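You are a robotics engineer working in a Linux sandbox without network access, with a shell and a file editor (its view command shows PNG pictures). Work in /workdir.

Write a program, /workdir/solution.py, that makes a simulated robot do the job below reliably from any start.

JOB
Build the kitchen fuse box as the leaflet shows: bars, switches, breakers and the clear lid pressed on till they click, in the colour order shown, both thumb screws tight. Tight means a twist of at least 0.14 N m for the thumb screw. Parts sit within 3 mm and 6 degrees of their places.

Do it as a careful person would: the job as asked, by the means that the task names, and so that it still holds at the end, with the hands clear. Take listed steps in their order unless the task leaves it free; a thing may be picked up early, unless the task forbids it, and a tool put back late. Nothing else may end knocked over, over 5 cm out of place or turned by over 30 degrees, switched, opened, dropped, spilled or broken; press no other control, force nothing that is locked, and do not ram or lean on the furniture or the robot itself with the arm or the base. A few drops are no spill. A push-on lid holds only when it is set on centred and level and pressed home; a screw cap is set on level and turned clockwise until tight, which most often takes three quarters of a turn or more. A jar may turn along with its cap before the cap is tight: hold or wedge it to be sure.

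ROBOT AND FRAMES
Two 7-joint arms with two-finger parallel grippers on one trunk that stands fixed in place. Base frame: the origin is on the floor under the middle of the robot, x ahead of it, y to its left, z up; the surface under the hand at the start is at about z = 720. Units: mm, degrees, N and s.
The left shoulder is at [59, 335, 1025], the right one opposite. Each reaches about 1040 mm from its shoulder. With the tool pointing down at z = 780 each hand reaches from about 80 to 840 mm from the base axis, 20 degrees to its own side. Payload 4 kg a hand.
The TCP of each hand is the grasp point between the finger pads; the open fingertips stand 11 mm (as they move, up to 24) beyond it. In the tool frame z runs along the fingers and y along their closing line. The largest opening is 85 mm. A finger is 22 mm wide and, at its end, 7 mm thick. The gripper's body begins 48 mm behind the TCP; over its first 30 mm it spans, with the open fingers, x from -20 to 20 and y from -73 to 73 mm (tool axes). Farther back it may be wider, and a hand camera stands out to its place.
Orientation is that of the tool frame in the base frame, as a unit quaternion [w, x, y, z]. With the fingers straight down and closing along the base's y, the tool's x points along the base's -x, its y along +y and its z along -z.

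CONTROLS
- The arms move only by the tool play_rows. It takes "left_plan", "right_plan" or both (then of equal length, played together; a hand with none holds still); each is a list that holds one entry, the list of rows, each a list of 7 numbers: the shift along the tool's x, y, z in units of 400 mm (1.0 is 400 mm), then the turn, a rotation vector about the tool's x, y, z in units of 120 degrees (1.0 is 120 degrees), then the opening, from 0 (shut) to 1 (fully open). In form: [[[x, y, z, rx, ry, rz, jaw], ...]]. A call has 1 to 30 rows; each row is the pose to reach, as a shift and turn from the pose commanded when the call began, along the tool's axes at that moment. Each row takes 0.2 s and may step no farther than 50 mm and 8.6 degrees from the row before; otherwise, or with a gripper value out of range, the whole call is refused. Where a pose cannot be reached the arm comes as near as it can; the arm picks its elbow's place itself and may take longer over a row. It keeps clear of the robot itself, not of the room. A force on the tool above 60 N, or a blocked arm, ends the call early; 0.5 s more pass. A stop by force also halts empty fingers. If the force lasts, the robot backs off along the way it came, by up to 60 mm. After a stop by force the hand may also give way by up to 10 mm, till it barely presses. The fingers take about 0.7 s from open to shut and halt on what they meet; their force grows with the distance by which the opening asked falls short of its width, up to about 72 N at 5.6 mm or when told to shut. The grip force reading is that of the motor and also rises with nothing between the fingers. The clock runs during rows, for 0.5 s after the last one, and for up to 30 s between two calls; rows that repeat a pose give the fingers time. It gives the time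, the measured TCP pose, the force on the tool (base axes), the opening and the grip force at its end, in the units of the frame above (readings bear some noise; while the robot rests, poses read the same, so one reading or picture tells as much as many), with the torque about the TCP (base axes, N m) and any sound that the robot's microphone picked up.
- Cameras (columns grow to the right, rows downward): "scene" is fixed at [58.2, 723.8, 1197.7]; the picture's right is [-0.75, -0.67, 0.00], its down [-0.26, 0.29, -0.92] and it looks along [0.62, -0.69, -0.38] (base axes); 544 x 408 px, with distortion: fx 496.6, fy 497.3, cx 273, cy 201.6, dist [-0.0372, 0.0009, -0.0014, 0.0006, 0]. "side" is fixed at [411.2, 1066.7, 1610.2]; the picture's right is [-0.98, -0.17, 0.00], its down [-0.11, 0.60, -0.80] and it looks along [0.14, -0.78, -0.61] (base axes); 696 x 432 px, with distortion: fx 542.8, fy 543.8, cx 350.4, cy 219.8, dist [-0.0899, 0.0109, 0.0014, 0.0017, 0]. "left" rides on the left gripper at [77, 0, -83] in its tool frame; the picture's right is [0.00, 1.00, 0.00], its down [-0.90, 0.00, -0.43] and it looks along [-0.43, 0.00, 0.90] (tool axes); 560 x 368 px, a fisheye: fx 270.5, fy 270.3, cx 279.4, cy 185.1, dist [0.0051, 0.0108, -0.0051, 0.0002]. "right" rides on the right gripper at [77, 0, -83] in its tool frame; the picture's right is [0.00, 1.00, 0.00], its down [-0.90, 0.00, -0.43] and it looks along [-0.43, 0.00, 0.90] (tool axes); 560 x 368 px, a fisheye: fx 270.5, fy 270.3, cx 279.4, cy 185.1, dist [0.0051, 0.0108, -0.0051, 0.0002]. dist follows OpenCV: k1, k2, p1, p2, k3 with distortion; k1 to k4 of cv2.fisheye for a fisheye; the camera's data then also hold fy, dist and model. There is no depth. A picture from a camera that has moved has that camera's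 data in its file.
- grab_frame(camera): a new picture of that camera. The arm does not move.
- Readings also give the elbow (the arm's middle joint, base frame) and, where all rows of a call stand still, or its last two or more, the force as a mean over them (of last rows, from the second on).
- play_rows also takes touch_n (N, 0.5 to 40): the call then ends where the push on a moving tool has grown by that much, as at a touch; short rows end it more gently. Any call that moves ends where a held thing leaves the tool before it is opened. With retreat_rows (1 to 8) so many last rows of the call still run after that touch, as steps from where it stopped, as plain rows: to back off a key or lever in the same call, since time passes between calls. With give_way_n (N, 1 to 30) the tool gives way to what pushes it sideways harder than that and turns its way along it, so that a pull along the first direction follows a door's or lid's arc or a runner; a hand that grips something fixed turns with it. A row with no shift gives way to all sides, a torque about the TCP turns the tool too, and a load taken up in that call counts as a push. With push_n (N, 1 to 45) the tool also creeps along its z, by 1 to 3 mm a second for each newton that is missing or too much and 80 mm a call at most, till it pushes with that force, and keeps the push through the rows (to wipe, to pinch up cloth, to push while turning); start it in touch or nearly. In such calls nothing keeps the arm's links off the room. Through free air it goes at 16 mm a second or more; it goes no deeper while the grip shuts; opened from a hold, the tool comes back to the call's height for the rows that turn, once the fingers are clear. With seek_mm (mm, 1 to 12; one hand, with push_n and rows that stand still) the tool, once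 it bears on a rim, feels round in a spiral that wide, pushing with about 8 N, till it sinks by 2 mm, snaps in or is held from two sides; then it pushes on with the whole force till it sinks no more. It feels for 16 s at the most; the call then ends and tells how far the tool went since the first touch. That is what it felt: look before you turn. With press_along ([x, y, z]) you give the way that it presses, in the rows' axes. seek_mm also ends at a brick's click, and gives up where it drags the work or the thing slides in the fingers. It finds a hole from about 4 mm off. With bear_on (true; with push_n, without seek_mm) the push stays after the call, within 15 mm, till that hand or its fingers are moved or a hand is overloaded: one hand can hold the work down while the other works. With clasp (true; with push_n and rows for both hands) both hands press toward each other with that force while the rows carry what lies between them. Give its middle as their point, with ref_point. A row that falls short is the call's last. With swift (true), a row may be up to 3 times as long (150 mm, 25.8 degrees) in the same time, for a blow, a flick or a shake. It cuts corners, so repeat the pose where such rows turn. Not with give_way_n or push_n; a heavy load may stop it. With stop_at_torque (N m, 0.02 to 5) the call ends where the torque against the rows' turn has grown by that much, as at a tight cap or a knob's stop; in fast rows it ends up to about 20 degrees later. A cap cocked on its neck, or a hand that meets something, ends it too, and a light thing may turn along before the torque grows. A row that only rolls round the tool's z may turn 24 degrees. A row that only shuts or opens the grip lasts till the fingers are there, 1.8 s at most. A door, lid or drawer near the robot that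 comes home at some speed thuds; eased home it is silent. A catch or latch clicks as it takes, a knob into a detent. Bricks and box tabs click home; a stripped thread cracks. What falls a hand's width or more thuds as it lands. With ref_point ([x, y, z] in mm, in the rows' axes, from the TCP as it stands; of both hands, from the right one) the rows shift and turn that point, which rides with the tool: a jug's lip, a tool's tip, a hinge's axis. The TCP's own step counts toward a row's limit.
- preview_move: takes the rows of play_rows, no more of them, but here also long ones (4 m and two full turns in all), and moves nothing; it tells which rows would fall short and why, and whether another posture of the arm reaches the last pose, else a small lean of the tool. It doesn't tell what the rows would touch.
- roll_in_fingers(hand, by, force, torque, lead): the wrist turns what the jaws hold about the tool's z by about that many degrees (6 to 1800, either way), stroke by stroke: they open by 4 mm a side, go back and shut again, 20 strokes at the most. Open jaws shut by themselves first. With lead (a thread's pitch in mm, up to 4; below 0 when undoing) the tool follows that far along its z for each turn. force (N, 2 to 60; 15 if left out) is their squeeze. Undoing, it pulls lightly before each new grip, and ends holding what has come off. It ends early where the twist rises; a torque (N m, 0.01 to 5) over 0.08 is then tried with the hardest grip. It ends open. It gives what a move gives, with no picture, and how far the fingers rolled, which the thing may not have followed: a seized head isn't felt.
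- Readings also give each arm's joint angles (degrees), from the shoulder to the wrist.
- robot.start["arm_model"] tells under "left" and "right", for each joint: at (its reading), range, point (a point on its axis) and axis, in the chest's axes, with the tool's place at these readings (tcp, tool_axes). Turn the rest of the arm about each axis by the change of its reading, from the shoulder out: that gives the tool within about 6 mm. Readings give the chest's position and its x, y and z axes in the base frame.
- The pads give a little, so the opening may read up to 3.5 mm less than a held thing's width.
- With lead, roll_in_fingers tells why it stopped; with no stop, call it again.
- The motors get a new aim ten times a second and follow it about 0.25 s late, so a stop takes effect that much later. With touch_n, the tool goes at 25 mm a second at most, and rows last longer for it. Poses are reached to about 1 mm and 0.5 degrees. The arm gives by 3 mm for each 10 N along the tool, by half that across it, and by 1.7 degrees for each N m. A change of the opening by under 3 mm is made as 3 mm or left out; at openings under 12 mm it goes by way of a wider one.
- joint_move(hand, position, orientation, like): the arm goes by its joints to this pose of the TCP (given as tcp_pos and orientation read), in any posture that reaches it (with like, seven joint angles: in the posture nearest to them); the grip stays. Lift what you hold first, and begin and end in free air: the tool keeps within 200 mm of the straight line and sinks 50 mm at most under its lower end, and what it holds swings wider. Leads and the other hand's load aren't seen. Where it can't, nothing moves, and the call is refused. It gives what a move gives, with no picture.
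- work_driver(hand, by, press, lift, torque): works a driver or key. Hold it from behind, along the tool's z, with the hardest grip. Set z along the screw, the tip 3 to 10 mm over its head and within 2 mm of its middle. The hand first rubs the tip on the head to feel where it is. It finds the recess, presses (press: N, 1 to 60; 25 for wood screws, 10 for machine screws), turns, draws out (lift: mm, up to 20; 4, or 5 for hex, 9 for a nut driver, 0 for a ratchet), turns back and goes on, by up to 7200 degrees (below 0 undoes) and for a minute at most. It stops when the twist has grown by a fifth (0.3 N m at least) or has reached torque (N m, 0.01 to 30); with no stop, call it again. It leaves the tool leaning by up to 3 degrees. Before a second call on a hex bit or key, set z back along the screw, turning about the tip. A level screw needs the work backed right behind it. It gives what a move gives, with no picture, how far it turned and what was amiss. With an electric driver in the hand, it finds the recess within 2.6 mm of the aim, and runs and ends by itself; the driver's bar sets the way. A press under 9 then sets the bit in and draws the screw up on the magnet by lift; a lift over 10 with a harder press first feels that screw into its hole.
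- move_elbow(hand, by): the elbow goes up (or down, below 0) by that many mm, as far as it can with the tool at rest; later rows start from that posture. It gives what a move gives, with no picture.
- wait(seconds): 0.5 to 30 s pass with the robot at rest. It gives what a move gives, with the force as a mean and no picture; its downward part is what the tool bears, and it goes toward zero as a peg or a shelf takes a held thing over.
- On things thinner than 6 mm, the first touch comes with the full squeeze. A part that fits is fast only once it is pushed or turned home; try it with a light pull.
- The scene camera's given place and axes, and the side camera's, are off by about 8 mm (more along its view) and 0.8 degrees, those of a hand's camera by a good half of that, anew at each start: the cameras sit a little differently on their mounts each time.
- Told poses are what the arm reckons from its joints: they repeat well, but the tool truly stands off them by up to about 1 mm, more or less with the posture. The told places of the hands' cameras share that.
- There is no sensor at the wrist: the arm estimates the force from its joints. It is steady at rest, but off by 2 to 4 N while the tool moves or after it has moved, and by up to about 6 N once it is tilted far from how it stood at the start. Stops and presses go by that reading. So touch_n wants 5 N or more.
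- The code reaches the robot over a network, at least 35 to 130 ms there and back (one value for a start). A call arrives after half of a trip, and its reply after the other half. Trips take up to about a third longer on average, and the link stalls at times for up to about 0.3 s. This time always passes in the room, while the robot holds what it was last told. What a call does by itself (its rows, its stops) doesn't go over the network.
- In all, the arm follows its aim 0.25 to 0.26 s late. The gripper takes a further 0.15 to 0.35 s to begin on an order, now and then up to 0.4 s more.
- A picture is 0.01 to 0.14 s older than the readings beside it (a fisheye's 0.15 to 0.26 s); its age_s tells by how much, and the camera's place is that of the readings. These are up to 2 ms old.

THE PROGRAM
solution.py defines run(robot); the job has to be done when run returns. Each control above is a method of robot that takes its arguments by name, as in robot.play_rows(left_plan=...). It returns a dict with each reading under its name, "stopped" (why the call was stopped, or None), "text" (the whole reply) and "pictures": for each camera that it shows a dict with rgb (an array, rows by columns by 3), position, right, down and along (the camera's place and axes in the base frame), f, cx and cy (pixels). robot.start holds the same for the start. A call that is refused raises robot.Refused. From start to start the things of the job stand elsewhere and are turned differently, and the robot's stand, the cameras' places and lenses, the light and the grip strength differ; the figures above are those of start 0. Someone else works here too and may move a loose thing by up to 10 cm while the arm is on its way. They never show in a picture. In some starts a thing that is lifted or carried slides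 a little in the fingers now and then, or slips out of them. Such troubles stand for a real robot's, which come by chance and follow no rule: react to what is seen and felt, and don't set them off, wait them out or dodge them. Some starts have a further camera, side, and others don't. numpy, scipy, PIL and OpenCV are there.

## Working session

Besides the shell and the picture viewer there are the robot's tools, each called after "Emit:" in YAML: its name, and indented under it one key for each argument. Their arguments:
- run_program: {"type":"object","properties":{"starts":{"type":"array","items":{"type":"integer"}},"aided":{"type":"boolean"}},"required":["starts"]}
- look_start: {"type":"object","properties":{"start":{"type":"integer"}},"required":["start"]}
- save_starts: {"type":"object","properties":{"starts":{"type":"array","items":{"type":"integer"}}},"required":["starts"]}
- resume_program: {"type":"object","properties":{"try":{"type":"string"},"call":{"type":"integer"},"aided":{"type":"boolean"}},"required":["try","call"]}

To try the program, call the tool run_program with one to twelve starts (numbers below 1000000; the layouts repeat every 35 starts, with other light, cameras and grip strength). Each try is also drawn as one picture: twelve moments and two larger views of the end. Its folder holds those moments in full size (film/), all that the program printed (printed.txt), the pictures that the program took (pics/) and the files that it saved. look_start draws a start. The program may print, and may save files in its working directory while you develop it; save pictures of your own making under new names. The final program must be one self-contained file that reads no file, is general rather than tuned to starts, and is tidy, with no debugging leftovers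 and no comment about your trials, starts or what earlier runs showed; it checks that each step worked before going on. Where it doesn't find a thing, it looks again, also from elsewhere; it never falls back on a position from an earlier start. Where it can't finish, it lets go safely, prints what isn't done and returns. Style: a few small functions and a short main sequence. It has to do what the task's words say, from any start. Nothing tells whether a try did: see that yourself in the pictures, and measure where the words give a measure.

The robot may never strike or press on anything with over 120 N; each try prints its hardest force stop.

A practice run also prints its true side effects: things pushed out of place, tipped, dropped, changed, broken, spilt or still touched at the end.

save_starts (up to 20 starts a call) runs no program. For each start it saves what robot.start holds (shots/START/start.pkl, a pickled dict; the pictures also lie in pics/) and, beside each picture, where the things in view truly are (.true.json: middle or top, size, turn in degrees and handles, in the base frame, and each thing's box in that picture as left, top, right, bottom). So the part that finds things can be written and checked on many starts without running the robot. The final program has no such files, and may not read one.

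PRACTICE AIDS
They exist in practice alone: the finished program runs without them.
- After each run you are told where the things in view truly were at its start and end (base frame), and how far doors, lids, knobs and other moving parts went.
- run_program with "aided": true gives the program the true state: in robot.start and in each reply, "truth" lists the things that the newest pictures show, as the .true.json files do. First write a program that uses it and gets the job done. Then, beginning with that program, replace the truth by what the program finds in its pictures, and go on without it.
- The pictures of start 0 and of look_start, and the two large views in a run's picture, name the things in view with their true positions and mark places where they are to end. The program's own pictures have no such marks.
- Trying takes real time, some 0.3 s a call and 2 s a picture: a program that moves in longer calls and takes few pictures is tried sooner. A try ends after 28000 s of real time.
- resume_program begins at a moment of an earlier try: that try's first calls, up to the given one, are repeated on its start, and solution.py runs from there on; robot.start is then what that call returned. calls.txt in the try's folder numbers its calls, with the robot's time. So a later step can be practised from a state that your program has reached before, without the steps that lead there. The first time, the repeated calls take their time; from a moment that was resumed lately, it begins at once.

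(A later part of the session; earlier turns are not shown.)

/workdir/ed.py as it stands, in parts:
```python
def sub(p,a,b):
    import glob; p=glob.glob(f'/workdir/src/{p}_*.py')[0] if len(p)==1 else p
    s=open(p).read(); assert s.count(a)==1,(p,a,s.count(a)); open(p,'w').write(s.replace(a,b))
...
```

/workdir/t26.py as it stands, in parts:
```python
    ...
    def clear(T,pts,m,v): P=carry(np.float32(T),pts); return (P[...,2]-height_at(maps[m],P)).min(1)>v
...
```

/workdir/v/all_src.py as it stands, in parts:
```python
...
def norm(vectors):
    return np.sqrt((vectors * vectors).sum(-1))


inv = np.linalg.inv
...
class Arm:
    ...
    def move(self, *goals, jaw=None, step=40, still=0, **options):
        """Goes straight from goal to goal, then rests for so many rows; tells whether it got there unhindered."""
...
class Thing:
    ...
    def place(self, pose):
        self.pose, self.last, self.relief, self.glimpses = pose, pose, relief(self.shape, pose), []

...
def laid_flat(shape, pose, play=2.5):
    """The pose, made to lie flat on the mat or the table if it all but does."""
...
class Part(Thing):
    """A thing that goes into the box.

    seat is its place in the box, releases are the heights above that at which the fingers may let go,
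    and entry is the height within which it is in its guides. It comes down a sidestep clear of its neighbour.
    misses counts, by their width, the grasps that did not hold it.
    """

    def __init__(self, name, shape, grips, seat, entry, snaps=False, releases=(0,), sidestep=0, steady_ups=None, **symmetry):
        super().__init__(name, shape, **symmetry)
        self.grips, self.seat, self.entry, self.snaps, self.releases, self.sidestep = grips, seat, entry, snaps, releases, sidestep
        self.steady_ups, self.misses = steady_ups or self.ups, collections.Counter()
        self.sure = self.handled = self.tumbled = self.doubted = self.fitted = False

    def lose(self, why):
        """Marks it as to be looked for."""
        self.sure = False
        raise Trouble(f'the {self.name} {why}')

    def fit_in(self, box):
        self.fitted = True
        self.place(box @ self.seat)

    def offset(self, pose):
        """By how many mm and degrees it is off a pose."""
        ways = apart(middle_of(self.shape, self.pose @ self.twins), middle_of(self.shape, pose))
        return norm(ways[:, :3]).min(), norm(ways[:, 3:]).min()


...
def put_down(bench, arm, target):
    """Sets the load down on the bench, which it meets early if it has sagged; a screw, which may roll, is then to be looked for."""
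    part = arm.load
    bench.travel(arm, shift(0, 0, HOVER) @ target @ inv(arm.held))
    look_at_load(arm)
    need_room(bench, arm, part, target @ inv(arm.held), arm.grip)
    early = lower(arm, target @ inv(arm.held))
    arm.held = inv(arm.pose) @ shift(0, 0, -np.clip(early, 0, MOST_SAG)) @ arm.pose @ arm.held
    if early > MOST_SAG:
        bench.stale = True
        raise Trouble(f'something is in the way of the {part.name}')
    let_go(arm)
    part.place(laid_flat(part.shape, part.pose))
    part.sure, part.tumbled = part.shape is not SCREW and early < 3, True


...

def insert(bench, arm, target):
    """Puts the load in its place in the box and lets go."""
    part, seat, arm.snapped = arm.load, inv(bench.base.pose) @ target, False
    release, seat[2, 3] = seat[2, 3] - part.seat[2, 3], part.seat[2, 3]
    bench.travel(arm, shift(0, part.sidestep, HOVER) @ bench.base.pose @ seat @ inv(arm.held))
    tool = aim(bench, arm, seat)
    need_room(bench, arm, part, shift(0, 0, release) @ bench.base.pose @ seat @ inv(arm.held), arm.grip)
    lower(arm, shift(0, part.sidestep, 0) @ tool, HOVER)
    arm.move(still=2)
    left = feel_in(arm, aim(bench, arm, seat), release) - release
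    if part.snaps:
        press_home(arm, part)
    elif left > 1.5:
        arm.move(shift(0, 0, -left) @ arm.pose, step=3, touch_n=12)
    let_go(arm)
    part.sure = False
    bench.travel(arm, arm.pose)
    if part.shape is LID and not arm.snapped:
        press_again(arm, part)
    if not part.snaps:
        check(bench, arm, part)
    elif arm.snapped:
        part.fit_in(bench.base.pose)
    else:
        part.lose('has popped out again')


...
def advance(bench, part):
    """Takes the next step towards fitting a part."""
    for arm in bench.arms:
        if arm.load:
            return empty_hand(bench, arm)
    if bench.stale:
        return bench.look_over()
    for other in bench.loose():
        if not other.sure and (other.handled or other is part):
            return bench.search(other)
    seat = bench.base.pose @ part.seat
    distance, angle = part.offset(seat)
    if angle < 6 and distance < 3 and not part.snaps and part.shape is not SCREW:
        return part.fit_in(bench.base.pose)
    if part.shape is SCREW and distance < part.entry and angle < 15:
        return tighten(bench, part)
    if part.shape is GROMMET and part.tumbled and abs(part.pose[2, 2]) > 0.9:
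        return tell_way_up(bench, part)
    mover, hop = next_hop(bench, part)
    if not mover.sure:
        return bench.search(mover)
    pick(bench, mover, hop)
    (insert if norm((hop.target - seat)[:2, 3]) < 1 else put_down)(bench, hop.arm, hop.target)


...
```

```bash
cd /workdir && cat src/j_world.py; cat tail.py; cat mk.sh
```

```text
# ---------------------------------------------------------------- moving about and keeping track

OVERVIEW = [(560, 460, 1000), (740, 460, 1040), (740, 280, 1040), (560, 280, 1000), (560, 100, 1000), (740, 100, 1040)]
CALIBRATION = [(25, 0, 0), (25, 90, 0), (55, 20, 0), (25, -90, 0), (10, -150, 0)]
ALL_ROUND, FARTHER_OUT = [(0, -120, 18), (0, 0, 12), (0, 120, 18)], [(10, 110, 0), (25, 0, 0), (10, -110, 0)]
NEAR, ON_THE_LEVEL, ON_THE_BENCH = (5, 3, 2, 1.2, 0.8), np.array([1, 1, 0, 0, 0, 1]), (3, 3, 0.7, 0.3, 0.3, 3)


def slab(name, size, height, pose):
    return Thing(name, Shape([Block('', *size, (0, height))], 0), pose)


def passing_over(arm, heights, tools, gap):
    """The tool poses, raised to a level at which the hand and its load clear the heights, and drawn within reach."""
    widths = [round(arm.grip)] if arm.load else [0, FULL_OPENING - PLAY]
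    points = np.vstack([points for width in widths for points in hand_points(width)])
    points = np.r_[points, carry(arm.held, arm.load.shape.edge)] if arm.load else points
    for _ in range(4):
        tools = arm.kinematics.within_reach(tools)
        places = carry(tools, points)
        level = (tools[:, 2, 3] + (height_at(heights, places) + gap - places[..., 2]).max(1)).max()
        tools[:, 2, 3] = np.maximum(tools[:, 2, 3], level)
    return arm.kinematics.within_reach(tools)


def fly(arm, heights, goal, *later):
    """Brings a hand over everything to the goal, or as near above it as there is room; an empty hand opens there."""
    goal = passing_over(arm, heights, goal[None], 12)[0]
    posture = arm.posture(goal, *later)
    count = int(max(norm((goal - arm.pose)[:3, 3]) / 39, np.abs(posture - arm.joints).max() / 7.5)) + 2
    path = np.linspace(arm.pose, goal, count)
    path[1:-1, :3, :3] = arm.kinematics.orientation(np.linspace(arm.joints, posture, count))[1:-1]
    path = passing_over(arm, np.maximum(heights, MAT_TOP + 62), path, 22)
    rise = path[0, 2, 3] - arm.pose[2, 3]
    for leg in (arm.column(arm.pose, 0, rise), path) if rise > 3 else (path,):
        arrived = arm.move(*leg[1:])
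        if arm.stopped:
            raise Trouble(f'the {arm.side} arm was stopped on its way')
    if not arrived or np.abs(posture - arm.joints).max() > 25:
        arm.move(arm.column(arm.pose, 0, 30)[-1])
        arm.swing(arm.column(path[-1], 0, 30)[-1], posture)
    arm.move(*arm.column(goal, arm.pose[2, 3] - goal[2, 3], 0)[1:], jaw=None if arm.load else FULL_OPENING, still=2)


def find_box(views):
    """The pose of the box's base, which stands on the mat."""
    scan = Scan(views, [slab('mat', (2000, 2000), MAT_THICKNESS, shift(700, 0, TABLE))], [], BENCH_LOW, BENCH_HIGH)
    guesses = scan.guesses(Thing('base', BASE), (Z,), 4, False)
    fits = [refine(BASE, pose, views, []) for guess in guesses for pose in (guess, reversed_pose(BASE, guess))]
    return max(fits, key=lambda found: found[1], default=(None, 0))


def upright_at(pose, height):
    """The pose's place and heading, level at this height."""
    return shift(*pose[:2, 3], height) @ turn(Z, np.degrees(np.arctan2(pose[1, 0], pose[0, 0])))


def calibrate(views, box):
    """Corrects the cameras' places and colours by pictures of the box; returns its pose and the share of its edges met."""
    for reaches in ((16, 16, 12, 12, 10, 10), (10, 10, 7, 7, 5, 5), (7, 5, 5, 3, 3, 2), (4, 3, 2, 1.2, 0.8), (2, 1.2, 0.8, 0.8)):
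        box, support = fit(BASE, box, views, slack=(5, 5, 3, 0.1, 0.1, 1), reaches=reaches, remount=1)
    points, samples = carry(box, BASE.face), collections.defaultdict(list)
    for view in views:
        facing = (BASE.face_colour == 'white') & ((unit(view.pose[:3, 3] - points) @ box[:3, :3] * BASE.face_out).sum(1) > 0.5)
        samples[view.mount] += list(sample(view.rgb, view.project(points[unhidden(view, points, facing, [(BASE, box)])])))
    for mount, colours in samples.items():
        mount.white = np.median(colours, 0)
    return upright_at(box, MAT_TOP), support


class Bench:
    """The two arms, and what is known of the things round them; that is stale once a hand has met something unforeseen."""

    def __init__(self, robot):
        self.arms, self.parts = [Arm(robot, side) for side in ('left', 'right')], kit()
        self.mat, self.base, self.stale = Thing('mat', MAT), Thing('base', BASE), False
        self.scenery = [slab('unseen', (900, 2000), 130, shift(900, 0, TABLE))]

    def things(self, *but):
        but = [*but, *(arm.load for arm in self.arms)]
        return [thing for thing in (self.mat, self.base, *self.scenery, *self.parts) if thing.pose is not None and thing not in but]

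    def loose(self):
        return [part for part in self.parts if not part.fitted]

    def fitted(self):
        return [part for part in self.parts if part.fitted]

    def room(self, *but, margins=MARGINS):
        return Room(self.arms, self.things(*but), margins)

    def park(self, *arms):
        for arm in arms:
            if norm((arm.pose - arm.parking)[:3, 3]) > 100:
                fly(arm, height_map(self.things(), 25), arm.parking)

    def travel(self, arm, goal, *later):
        self.park(*(other for other in self.arms if other is not arm))
        fly(arm, height_map(self.things(), 25), goal, *later)

    def overview(self, offset):
        """Pictures of the whole bench from straight above."""
        for (arm, side), place in itertools.product(zip(self.arms, BOTH), OVERVIEW):
            self.travel(arm, shift(np.add(place, offset) * (1, side, 1)) @ DOWN @ turn(Z, 90) @ inv(CAMERA))
            yield arm.look()

    def peer(self, arm, point, distance, angles):
        """Pictures of a spot, with the hand at each of these leans towards the robot, headings and tilts."""
        heading = np.degrees(np.arctan2(*(point - arm.kinematics.shoulder)[1::-1]))
        for lean, yaw, tilt in angles:
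            camera = turn(Z, heading) @ turn(Y, -lean) @ turn(Z, yaw) @ turn(Y, tilt) @ DOWN @ CAMERA
            self.travel(arm, shift(point - camera[:3, 3] - distance * camera[:3, 2]) @ camera @ inv(CAMERA))
            yield arm.look()

    def survey(self):
        """Finds the box, learns the cameras' errors from it, and finds all that lies round it."""
        views = []
        for offset in ((0, 0, 0), (-40, -80, 0), (30, 60, 30)):
            views += self.overview(offset)
            if self.base.pose is None:
                self.meet_box(views)
            if self.base.pose is not None and self.take_stock(views):
                return
        if self.base.pose is None:
            raise Trouble('the box is not to be found')

    def meet_box(self, views):
        box, mark = find_box(views)
        if mark < 0.2:
            return
        close = [view for arm in self.arms[::-1] for view in self.peer(arm, box[:3, 3] + 13 * Z, 270, CALIBRATION)]
        box, support = calibrate(close, upright_at(box, MAT_TOP))
        if support > 0.4:
            self.mat.place(box), self.base.place(box)
            heaps = find_heaps(Scan(views, [self.mat], [], BENCH_LOW, BENCH_HIGH))
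            self.scenery = [Thing('leaflet', LEAFLET, find_leaflet(views, box, solids([self.base]))[0]), Thing('clutter', SURROUNDINGS, box), *heaps]

    def locate(self, parts, views, middle, reach, least):
        """Looks in pictures for parts within reach of a spot: round the box, then in and on it."""
        box, built = self.base.pose, [self.base, *self.fitted()]
        low, high = np.maximum(middle - reach, BENCH_LOW), np.minimum(middle + reach, BENCH_HIGH - (100, 0))
        find(parts, views, [self.mat], [*self.things(self.mat), slab('roof', (170, 250), 40, box)], low, high, least)
        low, high = np.maximum(low, box[:2, 3] - BASE.high[:2]), np.minimum(high, box[:2, 3] + BASE.high[:2])
        if (high - low > 20).all():
            find([part for part in parts if part.handled], views, [self.mat, *built], self.things(self.mat, *built), low, high, max(least, 0.42))

    def take_stock(self, views):
        """Finds the loose parts anew, the plain blank last; tells whether none is missing."""
        loose = self.loose()
        for part in loose:
            part.pose = None
        for parts in ([part for part in loose if part.name != 'blank module'], loose):
            self.locate(parts, views, self.base.pose[:2, 3], 520, 0)
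        for part in loose:
            part.sure = part.pose is not None and part.pose[2, 2] > 0.9
            part.tumbled |= part.handled or not part.sure
        return all(part.pose is not None for part in loose)

    def look_over(self):
        """Takes stock again, each time from slightly different places."""
        self.take_stock(list(self.overview(np.random.default_rng().uniform(-40, 40, 3))))
        self.stale = False

    def search(self, part):
        """Looks for a part from all round where it was last known, then farther out, then over the whole bench."""
        if part.pose is not None:
            last, spot, part.pose = part.pose, part.middle, None
            spot[2] = min(spot[2], height_at(height_map(self.things()), spot) + 15)
            arm = min(self.arms, key=lambda arm: norm(arm.kinematics.shoulder - spot))
            views, part.glimpses = part.glimpses, []
            for distance, angles, reach, least in ((185, ALL_ROUND, 90, 0.5), (320, FARTHER_OUT, 230, 0)):
                views += self.peer(arm, spot, distance, angles)
                self.locate([part], views, spot[:2], reach, least)
                if part.pose is not None:
                    way, angle = part.offset(last)
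                    part.sure, part.tumbled = way < 90 or part.pose[2, 2] > 0.9, part.tumbled or way > 10 or angle > 20
                    return
        part.tumbled = True
        self.look_over()
        if part.pose is None:
            part.lose('is not to be found')

    def sight(self, part, view, guesses, slack=ON_THE_BENCH, least=0.25):
        """Corrects a part's pose by one picture, which has to show it near one of the guesses."""
        others = neighbours(part.shape, part.pose, solids(self.things(part, self.mat)))
        guesses = [*guesses, settle(part.shape, guesses[0], [view], others, (4, 2), ON_THE_LEVEL)]
        fits = [fit(part.shape, guess, [view], others, slack, shift(part.middle), NEAR, STEADY) for guess in guesses]
        marks = [abs(support * colour_mark(colour_tests(part.shape, pose, [view], others), pose)) ** 0.5 for pose, support in fits]
        if max(marks) < least:
            part.glimpses = [view]
            part.lose('is not where it was')
        part.place(fits[np.argmax(marks)][0])
        if min(part.offset(guess)[0] for guess in guesses[:-1]) > 8:
            part.lose('has moved')
        return marks

    def box_in(self, view, *hiding):
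        """The box's pose as one picture shows it; where the mat has slid, what is on it is taken to have gone along."""
        shape, box = assembly(tuple(self.fitted())), self.base.pose
        others = [(other, pose) for other, pose in [*solids(self.things(self.mat, self.base, *self.fitted())), *hiding] if other is not LID]
        fits = [fit(shape, box, [view], neighbours(shape, box, others), slack, None, reaches, STEADY)
                for slack, reaches in (((1.5, 1.5, 1, 0.15, 0.15, 0.2), NEAR), ((8, 8, 1, 0.15, 0.15, 2), (16, 11, 8, *NEAR)))]
        pose, support = fits[fits[1][1] > fits[0][1] + 0.1]
        if support < 0.15:
            raise Trouble('the box is not to be seen')
        slide = upright_at(pose, MAT_TOP) @ inv(box)
        if norm(carry(slide @ box, BASE.corners) - carry(box, BASE.corners)).max() > 3.5:
            for thing in self.things(*self.scenery):
                thing.place(slide @ thing.pose)
        return pose


# ================= development tail (never part of the final program)
import pickle, time, os, traceback
np.set_printoptions(precision=1, suppress=True, linewidth=220)
OPT = {}
#OPTS
class Logged:
    def __init__(s, robot):
        s.robot=robot; s.start=robot.start; s.Refused=robot.Refused; s.log=[]; s.n=0; s.t=0; s.pics=0; s.truth={}
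    def __getattr__(s, name):
        f=getattr(s.robot,name)
        def call(**kw):
            r=f(**kw); s.n+=1; s.t=r.get('t',s.t); s.last=r
            for t in r.get('truth',()) if name=='grab_frame' else (): pass
            s.log.append((s.n,name,kw,{k:v for k,v in r.items() if k!='pictures'}))
            e=' | '.join(l for l in r['text'].split('\n') if l.strip() and not l.startswith(('t:','left_','right_','chest','left joints allow','right joints allow','taken','stops so far')))
            if name!='grab_frame':
                side='left' if 'left_plan' in kw or kw.get('hand')=='left' else 'right'
                if e or name=='joint_move' or 'push_n' in kw or 'stop_at_torque' in kw:
                    say('   .',name[:5],' '.join(f'{k[:5]}{v}' for k,v in kw.items() if k in('push_n','touch_n','swift'))+(f" w{r[side+'_grip_width']} g{r[side+'_grasp_force']} j7 {r[side+'_joint angles'][6]}" if 'stop_at_torque' in kw else ''),np.array(r[side+'_tcp_pos']),'F',np.array(r[side+'_force']),'M',r[side+'_ft_torque'],e.split('; the commanded')[0].replace('the force on the tool changed by as much as was asked','touch')[:170])
            else: s.pics+=1
            return r
        return call
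LOG=[]; DATA=[]; R=None; T0=time.time()
def say(*a):
    line=f'[{R.n} t{R.t:.0f} r{time.time()-T0:.0f}] '+' '.join(map(str,a)); LOG.append(line)
    with open('dev.txt','a') as f: f.write(line+'\n')
def vdat(v): return dict(n=getattr(v,'n',None),error=v.mount.error.copy(),white=v.mount.white.copy(),opening=v.opening,told=v.told)
def wrap(owner,name,before=None,after=None):
    f=owner[name] if isinstance(owner,dict) else getattr(owner,name)
    def g(*a,**k):
        c=before(*a,**k) if before else None; r=f(*a,**k)
        if after: after(c,r,*a,**k)
        return r
    if isinstance(owner,dict): owner[name]=g
    else: setattr(owner,name,g)
G=globals(); lean=lambda T:round(float(np.degrees(np.arccos(np.clip(-T[2,2],-1,1)))))
def pz(p): return 'None' if p.pose is None else f'{p.middle} up{p.pose[2,:3]} yaw{np.degrees(np.arctan2(p.pose[1,1],p.pose[0,1])):.0f}'
def true_of(p):
    ts=[t for t in R.last.get('truth',()) if 'centre' in t]
    if not ts or p.pose is None: return ''
    t=min(ts,key=lambda t:norm(np.array(t['centre'])-p.middle)); return f"TRUE {t['name']} {np.array(t['centre'])-p.middle} yaw{t.get('yaw')} tilt{t.get('tilt')}"
def snap(b): return dict(parts=[(p.pose,p.sure,False,p.fitted,p.tumbled,p.handled,p.last) for p in b.parts],box=b.base.pose,scenery=[(t.name,[(x.mid,x.half) for x in t.shape.blocks],t.pose) for t in b.scenery],arms=[dict(error=a.mount.error,white=a.mount.white,bias=a.bias,held=a.held,grip=a.grip,jaw=a.jaw,load=b.parts.index(a.load) if a.load else None) for a in b.arms])
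def restore(b,s):
    for p,(pose,p.sure,_,p.fitted,p.tumbled,p.handled,p.last) in zip(b.parts,s['parts']):
        if pose is not None: p.place(pose)
    b.mat.place(s['box']); b.base.place(s['box'])
    b.scenery=[Thing(n,LEAFLET if n=='leaflet' else Shape([Block('',*zip(m-h,m+h)) for m,h in bl],0),pose) for n,bl,pose in s['scenery']]
    for a,d in zip(b.arms,s['arms']):
        a.mount.error,a.mount.white,a.held,a.grip,a.jaw=d['error'],d['white'],d['held'],d['grip'],d['jaw']; a.load=None if d['load'] is None else b.parts[d['load']]
LASTFIT=[]
wrap(G,'fit',after=lambda c,r,*a,**k:LASTFIT.append(r[1]))
def _look(c,r,a): r.n=R.n; DATA.append(('look',R.n,a.side,vdat(r),R.last.get('truth')))
wrap(Arm,'look',after=_look)
def _adv(b,p): DATA.append(('state',R.n,b.parts.index(p),snap(b))); pickle.dump((R.log,DATA),open('log.pkl','wb'))
wrap(G,'advance',before=_adv,after=lambda c,r,b,p:p.fitted and say('FITTED',p.name))
wrap(G,'next_hop',after=lambda c,r,b,p:say('HOP',r[0].name,pz(r[0]),r[1].arm.side,f'w{r[1].grip.width:.0f} lean {lean(r[1].start@r[1].grasp)}>{lean(r[1].target@r[1].grasp)} cost {r[1].cost:.1f} to',middle_of(r[0].shape,r[1].target)[:3,3],'up',r[1].target[2,:3]))
wrap(G,'calibrate',after=lambda c,r,v,b:say('calibrated',untwist(r[0]),round(r[1],2),[(untwist(m.error),m.white) for m in {x.mount for x in v}]))
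wrap(G,'find_box',after=lambda c,r,v:say('box',untwist(r[0]),round(r[1],2)))
wrap(Bench,'take_stock',after=lambda c,r,b,v:say('stock',r,[(t.name,t.middle) for t in b.scenery],''.join(f"\n      {p.name} {pz(p)} {getattr(p,'mark',0):.2f}" for p in b.loose())))
wrap(Bench,'search',before=lambda b,p:(say('search',p.name,pz(p)),DATA.append(('search',R.n,b.parts.index(p),snap(b)))),after=lambda c,r,b,p:say('  found',pz(p),f"{getattr(p,'mark',0):.2f}",true_of(p)))
def _s0(b,p,v,g,s=ON_THE_BENCH,l=0): DATA.append(('sight',v.n,b.parts.index(p),snap(b),g,s)); return middle_of(p.shape,g[0])
wrap(Bench,'sight',before=_s0,after=lambda c,r,b,p,v,g,*s:say('  sight',p.name,apart(middle_of(p.shape,p.pose),c),np.round(r,2).tolist(),true_of(p)))
def _b0(b,v,*h): LASTFIT.clear(); DATA.append(('box',v.n,snap(b))); return b.base.pose
wrap(Bench,'box_in',before=_b0,after=lambda c,r,b,v,*h:say('  box',np.round(apart(r,c),2).tolist(),np.round(LASTFIT,2).tolist()))
def _l0(a): LASTFIT.clear(); return a.held
def _l1(c,r,a):
    DATA.append(('load',r.n,a.load.name,c,a.held,a.grip)); p=Thing('',a.load.shape,r.tool@a.held); m=shift(a.load.shape.centre)
    say('  load',apart(a.held@m,c@m),f'{LASTFIT[0]:.2f} w{a.width} g{r.tool[2,:3]*-1}',true_of(p))
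wrap(G,'look_at_load',before=_l0,after=_l1)
wrap(G,'lower',after=lambda c,r,a,*x,**k:r>1 and say('  lower short',round(r,1)))
wrap(G,'feel_in',after=lambda c,r,a,tool,rel:(say('  in at',apart(a.pose,tool),'release',round(rel,1)),setattr(a,'aimed',tool)))
wrap(G,'press_home',after=lambda c,r,a,p:say('  pressed',apart(a.pose,a.aimed),a.snapped))
wrap(G,'tell_way_up',after=lambda c,r,b,p:(say('  way up',pz(p),true_of(p)),DATA.append(('wayup',R.n,p.pose))))
wrap(G,'check',after=lambda c,r,b,a,p:say('  check',np.round(p.offset(b.base.pose@p.seat),1)))
wrap(G,'fit_part',after=lambda c,r,b,p:p.shape is LID and min(b.arms,key=lambda a:norm(a.pose[:3,3]-p.middle)).look())
wrap(G,'fly',after=lambda c,r,a,*x:OPT.get('fly') and say('  fly',a.side,a.pose[:3,3],a.joints.round()))
_print=print
import sys
def print(*a):
    _print(*a); say(*a)
    if sys.exc_info()[0] not in (None,Trouble,R.Refused): _print('BUG',traceback.format_exc()); say('BUG',traceback.format_exc())
_run=run
def run(robot):
    global R
    R=Logged(robot)
    if 'choose' in OPT: OPT.update(OPT['choose'](robot.start['t']))
    if 'resume' in OPT:
        log,data=pickle.load(open(f"/workdir/runs/{OPT['resume'][0]}/log.pkl",'rb')); first=pickle.load(open(f"/workdir/runs/{OPT['resume'][0]}/start.pkl",'rb'))
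        now=dict(first); now.update({k:v for k,v in robot.wait(seconds=.5).items() if k!='pictures'}); now['pictures']={k:robot.grab_frame(camera=k)['pictures'][k] for k in('left','right')}; R.start=now
        state=[d for d in data if d[0]=='state' and d[1]==OPT['resume'][1]][-1][3]; Bench.survey=lambda b:restore(b,state)
    pickle.dump({k:v for k,v in R.start.items() if k!='pictures'},open('start.pkl','wb'))
    fp=G['fit_part']
    if 'hook' in OPT: OPT['hook']()
    def fit_part(b,p):
        if b.parts.index(p) not in OPT.get('only',range(19)): return True
        if 'patience' not in OPT: return fp(b,p)
        left=OPT['patience']*4+8
        while left>0 and not p.fitted: left-=1 if attempt(advance,b,p) else 4
        if not p.fitted: say('GIVING UP',p.name)
        return p.fitted or OPT.get('go_on')
    G['fit_part']=fit_part
    try: _run(R)
    except Exception: print(traceback.format_exc())
    finally: pickle.dump((R.log,DATA),open('log.pkl','wb')); _print('calls',R.n,'pics',R.pics,'t',R.t,'real',round(time.time()-T0),'cpu',round(time.process_time()))
#!/bin/bash
# mk.sh 'OPT.update(...)' -> solution.py with dev tail ; mk.sh final -> plain
cd /workdir
if [ "$1" = final ]; then cat src/*.py > solution.py; else (cat src/*.py; python3 -c "import sys;print(open('tail.py').read().replace('#OPTS',sys.argv[1]))" "$1") > solution.py; fi
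python3 -c "import ast;ast.parse(open('/workdir/solution.py').read())" && wc -l solution.py
```

```bash
cd /workdir && cat src/f_bench.py
```

```text
# ---------------------------------------------------------------- the bench and what is on it

TABLE, TABLE_EDGE = 720, 460
MAT_TOP = TABLE + MAT_THICKNESS
AREA_LOW, AREA_SIZE = np.array([400, -800]), (700, 1600)
BENCH_LOW, BENCH_HIGH = np.array([450, -750]), np.array([1050, 650])


class Thing:
    """Something on the bench.

    twins counts the turns about its z after which it is the same; ups are the sides that it may have on top, odd_ups unlikely ones.
    glimpses are pictures that did not show it where it was thought to be.
    """

    def __init__(self, name, shape, pose=None, twins=1, ups=(Z,), odd_ups=()):
        self.name, self.shape, self.ups, self.odd_ups = name, shape, ups, odd_ups
        self.twins, self.pose, self.last = np.array([turn(Z, k * 360 / twins) for k in range(twins)]), None, None
        if pose is not None:
            self.place(pose)

    def place(self, pose):
        self.pose, self.last, self.relief, self.glimpses = pose, pose, relief(self.shape, pose), []

    @property
    def middle(self):
        return middle_of(self.shape, self.pose)[:3, 3]

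    def resting(self, up):
        """Its pose with that side on top, lying on the origin."""
        axis = np.cross(up, Z)
        pose = turn(unit(axis) if axis.any() else X, np.degrees(np.arccos(up[2]))) @ shift(-self.shape.centre)
        return shift(0, 0, -carry(pose, self.shape.corners)[:, 2].min()) @ pose


def middle_of(shape, pose):
    return pose @ shift(shape.centre)


def relief(shape, pose):
    """The cells of the height map that a shape covers, and its height over each."""
    corners = carry(pose, shape.corners)[:, :2] - AREA_LOW
    low, high = (np.clip(c, 0, AREA_SIZE).astype(int) for c in (corners.min(0), corners.max(0) + 2))
    tops, slopes = np.zeros(high - low, np.float32), 1 / (pose[2, :3] + 1e-9)
    for block, own in zip(shape.blocks, corners.reshape(-1, 8, 2)):
        first, last = (np.clip(c, low, high).astype(int) for c in (own.min(0), own.max(0) + 2))
        cells = np.stack(np.mgrid[first[0]:last[0], first[1]:last[1]], -1) + AREA_LOW
        local = (cells - pose[:2, 3]) @ pose[:2, :3] - pose[2, 3] * pose[2, :3] - block.mid
        reach = (block.half + 0.3) * np.abs(slopes)
        enter, leave = (-local * slopes - reach).max(-1), (-local * slopes + reach).min(-1)
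        met = enter < leave
        if block.round and abs(pose[2, 2]) > 0.99:
            met &= norm(local[..., :2] + leave[..., None] * pose[2, :2]) < block.half[0]
        patch = tops[tuple(map(slice, first - low, last - low))]
        np.maximum(patch, leave * met, out=patch)
    return tuple(map(slice, low, high)), tops


def height_map(things, margin=0):
    """How high the things stand over each square millimetre, widened by a margin."""
    heights = np.full(AREA_SIZE, TABLE, np.float32)
    for cells, tops in (thing.relief for thing in things):
        np.maximum(heights[cells], tops, out=heights[cells])
    return cv2.dilate(heights, cv2.getStructuringElement(cv2.MORPH_ELLIPSE, (2 * margin + 1,) * 2))


def height_at(heights, points):
    cells = np.clip(points[..., :2] - AREA_LOW + 0.5, 0, np.array(AREA_SIZE) - 1).astype(int)
    return heights[cells[..., 0], cells[..., 1]]


def solids(things):
    return [(thing.shape, thing.pose) for thing in things]


# ---------------------------------------------------------------- finding things by colour and outline

HUES = {'red': (-4, 0.3), 'cloth': (-46, 0.42), 'orange': (-50, 0.4), 'brass': (-72, 0.38), 'yellow': (-84, 0.38),
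        'green': (-141, 0.3), 'blue': (122, 0.18), 'purple': (61, 0.2)}
SHADES = {'white': (-0.65, 9), 'grey': (-0.95, 0.7), 'steel': (-1.2, 9), 'dark': (-9, -0.25)}
CELL, LEVELS = 3, 12 * np.arange(8)
LATTICE = np.array(list(itertools.product((-1, 0, 1), repeat=3)))
SEARCH_STEPS = np.r_[np.zeros((1, 6)), np.eye(6), -np.eye(6)]


def likeness(colour, tones):
    """How like the colour the tones are, from -1 to 1."""
    red, blue, light = np.moveaxis(tones, -1, 0)
    depth = np.hypot(red, blue)
    if colour == 'clear':
        return np.clip(blue * 12 + 1.6, -1, 1)
    if colour == 'metal':
        pale = (depth < 0.3) & (red > -0.05) & (light > -0.25)
        return np.maximum(likeness('brass', tones), pale * 1.7 - 1)
    if colour in HUES:
        hue, least = HUES[colour]
        off = (np.degrees(np.arctan2(blue, red)) - hue + 180) % 360 - 180
        return 2 / (1 + (off / 18) ** 4) / (1 + (least / (depth + 1e-3)) ** 6) - 1
    low, high = SHADES[colour]
    neutral = 1 / (1 + (depth / (0.105 + 0.08 * np.maximum(-0.7 - light, 0))) ** 6)
    return 2 * neutral * np.clip(np.minimum(light - low, high - light) * 4 + 0.5, 0, 1) - 1


def probes(shape, pose, eye):
    """For each colour: points that should show it, with weights above zero, and points beside them that should not."""
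    eye, groups = carry(inv(pose), eye[None])[0], []
    facing = (unit(eye - shape.face) * shape.face_out).sum(1) * ~shape.hides(SAME, eye, shape.face)
    outward = unit(shape.edge_a + shape.edge_b) * shape.step
    edge_seen = ~shape.hides(SAME, eye, shape.edge)
    for colour, piece in shape.pieces.items():
        inside = np.flatnonzero((shape.face_colour == colour) & (facing > 0.25))
        beside = np.flatnonzero((shape.edge_colour == colour) & edge_seen)
        beside = beside[~piece.hides(SAME, eye, 2 * shape.edge[beside] + 0.8 * outward[beside] - eye)]
        if colour != 'mark' and len(inside) and len(beside):
            share = facing[inside].sum() ** 0.3
            inside, beside = inside[::len(inside) // 50 + 1], beside[::len(beside) // 50 + 1]
            weights = np.r_[facing[inside] / facing[inside].sum(), np.full(len(beside), -1 / len(beside))]
            groups.append((colour, np.r_[shape.face[inside], (shape.edge + outward)[beside]], weights * share))
    total = sum(np.abs(weights).sum() for _, _, weights in groups)
    return [(colour, points, weights / total) for colour, points, weights in groups]


def silhouettes(view, others):
    """A mask of the pixels that show the other things or the hand."""
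    mask = np.zeros(view.rgb.shape[:2], np.uint8)
    for shape, pose in [*others, view.hand]:
        for block in shape.blocks:
            outline = view.project(carry(pose, block.mid + block.half * LATTICE))
            cv2.fillConvexPoly(mask, cv2.convexHull(outline.round().astype(np.int32)), 1)
    return cv2.dilate(mask, np.ones((3, 3)))


class Scan:
    """The ground from above: at several heights over it, what the pictures most nearly overhead show beside the others."""

    def __init__(self, views, ground, others, low, high):
        points = np.stack(np.meshgrid(LEVELS, *map(np.arange, low, high, (CELL, CELL)), indexing='ij'), -1)[..., [1, 2, 0]].astype(np.float32)
        self.heights = height_map(ground + others)
        points[..., 2] += height_at(cv2.morphologyEx(height_map(ground, 1), cv2.MORPH_OPEN, np.ones((40, 40))), points)
        self.floor, flat = points[0], points.reshape(-1, 3)
        steep = np.array([unit(view.pose[:3, 3].astype(np.float32) - flat)[:, 2] for view in views])
        for view, own in zip(views, steep):
            near = np.flatnonzero(own > 0.7)
            pixels = view.project(flat[near])
            own[near] += view.inside(pixels) & (sample(silhouettes(view, solids(others)), pixels) == 0)
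        tones = np.full((3, *flat.shape), np.nan, np.float32)
        for rank, chosen in enumerate(np.argsort(-steep, 0)[:3]):
            for index, view in enumerate(views):
                seen = (chosen == index) & (steep[index] > 1)
                tones[rank, seen] = view.tones(flat[seen])
        self.tones, self.layers = tones.reshape(3, *points.shape), {}

    def layer(self, colour, depth):
        """How well so many pictures agree on this colour at each spot and height."""
        if (colour, depth) not in self.layers:
            like = likeness(colour, self.tones[:depth])
            mean = np.nansum(like, 0) / np.isfinite(like).sum(0).clip(1)
            self.layers[colour, depth] = np.nan_to_num((mean + np.fmin.reduce(like)) / 2, nan=-1).astype(np.float32)
        return self.layers[colour, depth]

    def spots(self, shape, rest, depth, count):
        """The places and headings at which the top view of a resting shape fits best."""
        pad, size = int(norm(shape.high - shape.low) / CELL), self.floor.shape[:2]
        groups = [(np.pad(self.layer(colour, depth), ((0,), (pad,), (pad,)), 'edge'), points, weights)
                  for colour, points, weights in probes(shape, rest, 900 * Z)]
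        best, best_yaw = np.full(size, -1.0), np.zeros(size)
        for yaw in range(0, 360, 12):
            score = np.zeros(size, np.float32)
            for layer, points, weights in groups:
                cells = np.round((carry(turn(Z, yaw) @ rest, points) - Z) / (CELL, CELL, 12)).astype(int) + (pad, pad, 0)
                for (i, j, k), weight in zip(cells, weights):
                    cv2.scaleAdd(layer[min(max(k, 0), len(LEVELS) - 1), i:i + size[0], j:j + size[1]], weight, score, score)
            best_yaw[score > best], best = yaw, np.maximum(best, score)
        peaks = sorted(map(tuple, np.argwhere((best == cv2.dilate(best, np.ones((9, 9)))) & (best > 0.12))), key=lambda cell: -best[cell])
        spots = (shift(self.floor[cell]) @ turn(Z, best_yaw[cell]) for cell in peaks)
        return list(itertools.islice((spot for spot in spots if rests_on(self.heights, shape, spot @ rest, 0.45)), count))

    def guesses(self, thing, ups, count, mix):
        """Likely poses of a thing; with mix, each spot is tried with every side on top."""
        rests, found = [thing.resting(up) for up in ups], []
        for rest, depth in itertools.product(rests, (1, 3)):
            for spot, other in itertools.product(self.spots(thing.shape, rest, depth, count), rests if mix else [rest]):
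                if all(np.abs(apart(spot @ other, pose) / (5, 5, 5, 15, 15, 15)).max() > 1 for pose in found):
                    found.append(spot @ other)
        return found


def colour_tests(shape, pose, views, others):
    """The probes that each picture shows of a shape near this pose; those beside it must not fall on the others."""
    tests = []
    for view in views:
        eye = view.pose[:3, 3]
        for colour, points, weights in probes(shape, pose, eye):
            seen = unhidden(view, eye + (carry(pose, points) - eye) * np.where(weights < 0, 1.6, 1)[:, None], weights != 0, others)
            tests.append((view, colour, points[seen], weights[seen]))
    return tests


def colour_scores(tests, poses):
    """For each test, how well the colours in its picture fit the poses."""
    return np.array([likeness(colour, view.tones(carry(poses, points))) @ weights for view, colour, points, weights in tests])


def colour_mark(tests, pose):
    """From 0 to 1: how much more often each of the colours shows on the shape than beside it."""
    sums = collections.defaultdict(lambda: np.zeros((2, 2)))
    for view, colour, points, weights in tests:
        hits = likeness(colour, view.tones(carry(pose, points))) / 2 + 0.5
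        sums[colour] += np.array([hits, 0 * hits + 1]) @ np.c_[weights, -weights].clip(0)
    hits, totals = np.reshape(list(sums.values()), (-1, 2, 2)).transpose(1, 0, 2)
    return strict_mean(hits / (totals + 0.025) @ BOTH, totals[:, 0]) if tests else 0.0


def settle(shape, pose, views, others, sizes, freedom=np.ones(6)):
    """Shifts and turns a guess about its middle until the colours fit no better."""
    scale = freedom * np.repeat([1, 100 / norm(shape.high - shape.low)], 3)
    for size in sizes:
        tests = colour_tests(shape, pose, views, others)
        for _ in range(8 if tests else 0):
            middle = middle_of(shape, pose)
            gains = colour_scores(tests, nudge(middle, SEARCH_STEPS * scale * size) @ shift(-shape.centre)).sum(0)
            steps = np.r_[SEARCH_STEPS[[0, gains.argmax()]], [unit(np.maximum(gains - gains[0], 0) @ SEARCH_STEPS) * k for k in (0.7, 1.4)]]
            poses = nudge(middle, steps * scale * size) @ shift(-shape.centre)
            best = colour_scores(tests, poses).sum(0).argmax()
            pose = poses[best]
            if best == 0:
                break
    return pose


def nearest_views(views, point, count=5):
    """The pictures that show a spot from closest by."""
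    clear = [view for view in views if len(unhidden(view, point[None], [True], []))]
    return sorted(clear, key=lambda view: norm(view.pose[:3, 3] - point) / unit(view.pose[:3, 3] - point)[2])[:count]


def neighbours(shape, pose, others):
    """Those of the others that stand close enough to hide part of a shape."""
    middle, size = middle_of(shape, pose)[None, :3, 3], norm(shape.high - shape.low) / 2
    return [(other, place) for other, place in others
            if norm((np.abs(carry(inv(place), middle)[0] - other.centre) - (other.high - other.low) / 2).clip(0)) < size + 50]


def refine(shape, guess, views, others):
    """The pose near a guess that fits colours and edges best, and a mark from 0 to 1 for that fit."""
    views, others = nearest_views(views, middle_of(shape, guess)[:3, 3]), neighbours(shape, guess, others)
    pose = settle(shape, guess, views, others, (5, 2.5))
    if colour_mark(colour_tests(shape, pose, views, others), pose) < 0.12:
        return pose, 0.0
    pose, support = fit(shape, pose, views, others, pivot=middle_of(shape, pose), reaches=(3, 2, 1.5, 1.2, 0.8))
    return pose, abs(support * colour_mark(colour_tests(shape, pose, views, others), pose)) ** 0.5


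def rests_on(heights, shape, pose, sunk=0.2):
    """Whether a shape at this pose lies on the bench, and neither floats nor sticks in something else."""
    points = carry(pose, shape.face)
    below = height_at(heights, points)
    return (np.mean(points[:, 2] < below - 5) < sunk and np.mean(points[:, 2] < np.minimum(below, MAT_TOP) - 7) < sunk / 4
            and (points[:, 2] - below).min() < 8 and points[:, 0].mean() > TABLE_EDGE + 11)


def reversed_pose(shape, pose, axis=Z):
    """The pose turned half round about an axis through its middle."""
    return nudge(middle_of(shape, pose), np.r_[0, 0, 0, 180 * axis]) @ shift(-shape.centre)


def oddness(pose):
    """What speaks against a pose: things seldom lean or stand on their heads."""
    lean = np.degrees(np.arccos(np.abs(pose[2, :3]).max().clip(0, 1)))
    return 0.004 * np.clip(lean - 8, 0, 30) + 0.08 * (pose[2, 2] < -0.7)


def laid_flat(shape, pose, play=2.5):
    """The pose, made to lie flat on the mat or the table if it all but does."""
    axis = np.abs(pose[2, :3]).argmax()
    tilt = np.degrees(np.cross(pose[:3, axis] * np.sign(pose[2, axis]), Z))
    flat = nudge(middle_of(shape, pose), np.r_[0, 0, 0, tilt]) @ shift(-shape.centre)
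    flats = [shift(0, 0, floor - carry(flat, shape.corners)[:, 2].min()) @ flat for floor in (MAT_TOP, TABLE)]
    return next((flat for flat in flats if norm(carry(flat, shape.corners) - carry(pose, shape.corners)).max() < play), pose)


def bedded(shape, pose, views, others):
    """The pose fitted anew as one that lies flat, if it is nearly that."""
    flat, middle = laid_flat(shape, pose, 7), middle_of(shape, pose)[:3, 3]
    if flat is pose:
        return pose
    return fit(shape, flat, nearest_views(views, middle), neighbours(shape, flat, others), (3, 3, 0.05, 0.05, 0.05, 3), shift(middle))[0]


def find(things, views, ground, others, low, high, least):
    """Places those of the things that the pictures show on the ground.

    The best fits come first, and shapes of several colours prove more than plain ones; of like things, the one last seen nearest is taken.
    """
    others = list(others)
    for stage, needed in enumerate(np.maximum((0.53, 0.42, 0.33), least)):
        missing, fits, hiding = [thing for thing in things if thing.pose is None], [], solids(ground[1:] + others)
        scan = missing and Scan(views, ground, others, low, high)
        for shape, thing in {thing.shape: thing for thing in missing}.items():
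            alike = [other.last for other in missing if other.shape is shape]
            guesses = scan.guesses(thing, thing.ups + thing.odd_ups * (stage == 2), 1 + stage + len(alike), stage > 0)
            for guess in guesses + [last for last in alike if last is not None]:
                pose, mark = refine(shape, guess, views, hiding)
                fits.append((shape, pose, mark))
                for axis, mistakable in ((Z, pose[2, 2] < 0.8), (pose[:3, 2], len(thing.twins) == 1)):
                    if mistakable and mark > 0.3:
                        fits.append((shape, *refine(shape, reversed_pose(shape, pose, axis), views, hiding)))
        for shape, pose, mark in sorted(fits, key=lambda found: oddness(found[1]) - found[2] - 0.06 * len(found[0].pieces)):
            alike = [thing for thing in missing if thing.shape is shape and thing.pose is None]
            if alike and mark > max(needed, least + oddness(pose)) and rests_on(height_map(ground + others), shape, pose):
                thing = min(alike, key=lambda thing: 150 if thing.last is None else norm((thing.last - pose)[:3, 3]))
                thing.place(bedded(shape, pose, views, hiding))
                thing.mark = mark
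                others.append(thing)


def find_leaflet(views, box, others):
    """The pose of the leaflet, which leans back on its stand behind the box."""
    grid = np.array([(x, y, -MAT_THICKNESS, 0, 0, yaw) for x in range(110, 260, 15) for y in range(-200, 201, 20) for yaw in range(-25, 26, 5)])
    poses = box @ twist(grid) @ turn(Y, 30)
    pose, views = poses[len(poses) // 2], nearest_views(views, carry(box, 200 * X[None])[0])
    for _ in range(2):
        pose = poses[colour_scores(colour_tests(LEAFLET, pose, views, others), poses).sum(0).argmax()]
    return fit(LEAFLET, settle(LEAFLET, pose, views, others, (8, 4, 2), np.array([1, 1, 0, 0, 0, 1])), views, others, slack=(5, 5, 1, 0.3, 1, 3))


def find_heaps(scan):
    """Cuboids round the heaps of cloth."""
    mask = cv2.morphologyEx(np.uint8(scan.layer('cloth', 3)[0] > -0.05), cv2.MORPH_OPEN, np.ones((5, 5)))
    for j, i, wide, long, area in cv2.connectedComponentsWithStats(mask)[2][1:]:
        if area * CELL ** 2 > 8000:
            blocks = [Block('', long * CELL - 2 * inset, wide * CELL - 2 * inset, (0, top)) for inset, top in ((0, 70), (25, 125))]
            yield Thing('cloth', Shape(blocks, 0), shift(*scan.floor[i + long // 2, j + wide // 2, :2], TABLE))
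```

```bash
cd /workdir && for d in runs/02[5-9]_* runs/030_*; do grep -h Trouble $d/printed.txt 2>/dev/null; done | sed 's/the [a-z ]*\(breaker\|switch\|module\)/the MODULE/' | sort | uniq -c | sort -rn | head -40; for d in runs/02[5-9]_* runs/030_*; do n=$(grep -c 'does not click' $d/printed.txt); [ "$n" != 0 ] && echo $d $n; done
```

```text
     19 Trouble: the MODULE has slipped out of the fingers
     15 Trouble: the left arm was stopped on its way
     10 Trouble: the MODULE does not click
      9 Trouble: the thumb screw has slipped out of the fingers
      7 Trouble: it found no way there; nothing moved
      6 Trouble: the clear lid is not free for the fingers
      4 Trouble: the busbar has slipped out of the fingers
      3 Trouble: the thumb screw is not where it was
      3 Trouble: the thumb screw does not get tight
      3 Trouble: the green bar has slipped out of the fingers
      3 Trouble: the blue bar has slipped out of the fingers
      3 Trouble: the MODULE is not to be found
      2 Trouble: the hand has no room with the thumb screw
      2 Trouble: the hand has no room with the grommet
      2 Trouble: the hand has no room with the clear lid
      2 Trouble: the grommet has slipped out of the fingers
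      2 Trouble: the green bar is not where it was
      2 Trouble: the cover has slipped out of the fingers
      2 Trouble: the clear lid is not where it was
      2 Trouble: the blue bar was not grasped as planned
      2 Trouble: the MODULE does not go in
      1 Trouble: the thumb screw was not grasped as planned
      1 Trouble: the thumb screw has moved
      1 Trouble: the right arm was stopped on its way
      1 Trouble: the grommet was not grasped as planned
      1 Trouble: the grommet is not free for the fingers
      1 Trouble: the green bar was not grasped as planned
      1 Trouble: the clear lid has slipped out of the fingers
      1 Trouble: the clear lid has popped out again
      1 Trouble: the clear lid does not go in
      1 Trouble: the clear lid does not click
      1 Trouble: the busbar was not grasped as planned
      1 Trouble: the busbar has moved
      1 Trouble: the blue bar is not where it was
      1 Trouble: the blue bar is not free for the fingers
      1 Trouble: the MODULE was not grasped as planned
      1 Trouble: the MODULE is not where it was
      1 Trouble: the MODULE is not free for the fingers
runs/028_start140 1
runs/029_start159 10
```

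```bash
cd /workdir && cp -r src src_ctx13 && cat ed.py && python3 - <<'E'
from ed import *
sub('i','''    def fit_in(self, box):''','''    def try_in(self, grip):
        """Notes a try at putting it in with this grip, which makes another one the likelier choice should there be a next try."""
        self.grips = [own._replace(costs=own.costs + (own is grip)) for own in self.grips]

    def fit_in(self, box):''')
sub('i','misses counts, by their width, the grasps that did not hold it.','misses counts, by their width, the grasps that did not hold it where it lies.')
sub('k','''def insert(bench, arm, target):
    """Puts the load in its place in the box and lets go."""
    part, seat, arm.snapped = arm.load, inv(bench.base.pose) @ target, False
''','''def insert(bench, part, hop):
    """Puts the part that has been picked in its place in the box and lets go."""
    arm, seat, hop.arm.snapped = hop.arm, inv(bench.base.pose) @ hop.target, False
''')
sub('k','''    arm.move(still=2)
    left = feel_in''','''    arm.move(still=2)
    part.try_in(hop.grip)
    left = feel_in''')
sub('k','''    part.place(laid_flat(part.shape, part.pose))
    part.sure, part.tumbled''','''    part.place(laid_flat(part.shape, part.pose))
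    part.misses.clear()
    part.sure, part.tumbled''')
sub('l','''    (insert if norm((hop.target - seat)[:2, 3]) < 1 else put_down)(bench, hop.arm, hop.target)''','''    if norm((hop.target - seat)[:2, 3]) < 1:
        return insert(bench, mover, hop)
    put_down(bench, hop.arm, hop.target)''')
E
./mk.sh "pass" && OMP_NUM_THREADS=1 timeout 500 python3 mock.py 0 2>&1 | tail -15
```

```text
def sub(p,a,b):
    import glob; p=glob.glob(f'/workdir/src/{p}_*.py')[0] if len(p)==1 else p
    s=open(p).read(); assert s.count(a)==1,(p,a,s.count(a)); open(p,'w').write(s.replace(a,b))
def between(p,a,b,new):
    import glob; p=glob.glob(f'/workdir/src/{p}_*.py')[0] if len(p)==1 else p
    s=open(p).read(); i=s.index(a); j=s.index(b,i) if b else len(s); open(p,'w').write(s[:i]+new+s[j:])
1891 solution.py
  hop main switch right 667 25
  hop earth leakage switch right 707 26
  hop purple breaker right 742 26
  hop blue breaker left 779 26
  hop black breaker right 818 26
  hop black breaker left 861 27
  hop orange breaker right 901 27
  hop green breaker right 940 27
  hop blank module right 973 27
  hop cover left 1007 27
  hop thumb screw right 1041 27
  hop thumb screw left 1221 28
  hop clear lid left 1406 29
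The fuse box is built.
0 sim 1451 calls 823 pics 109 swings 30 cpu 66
```

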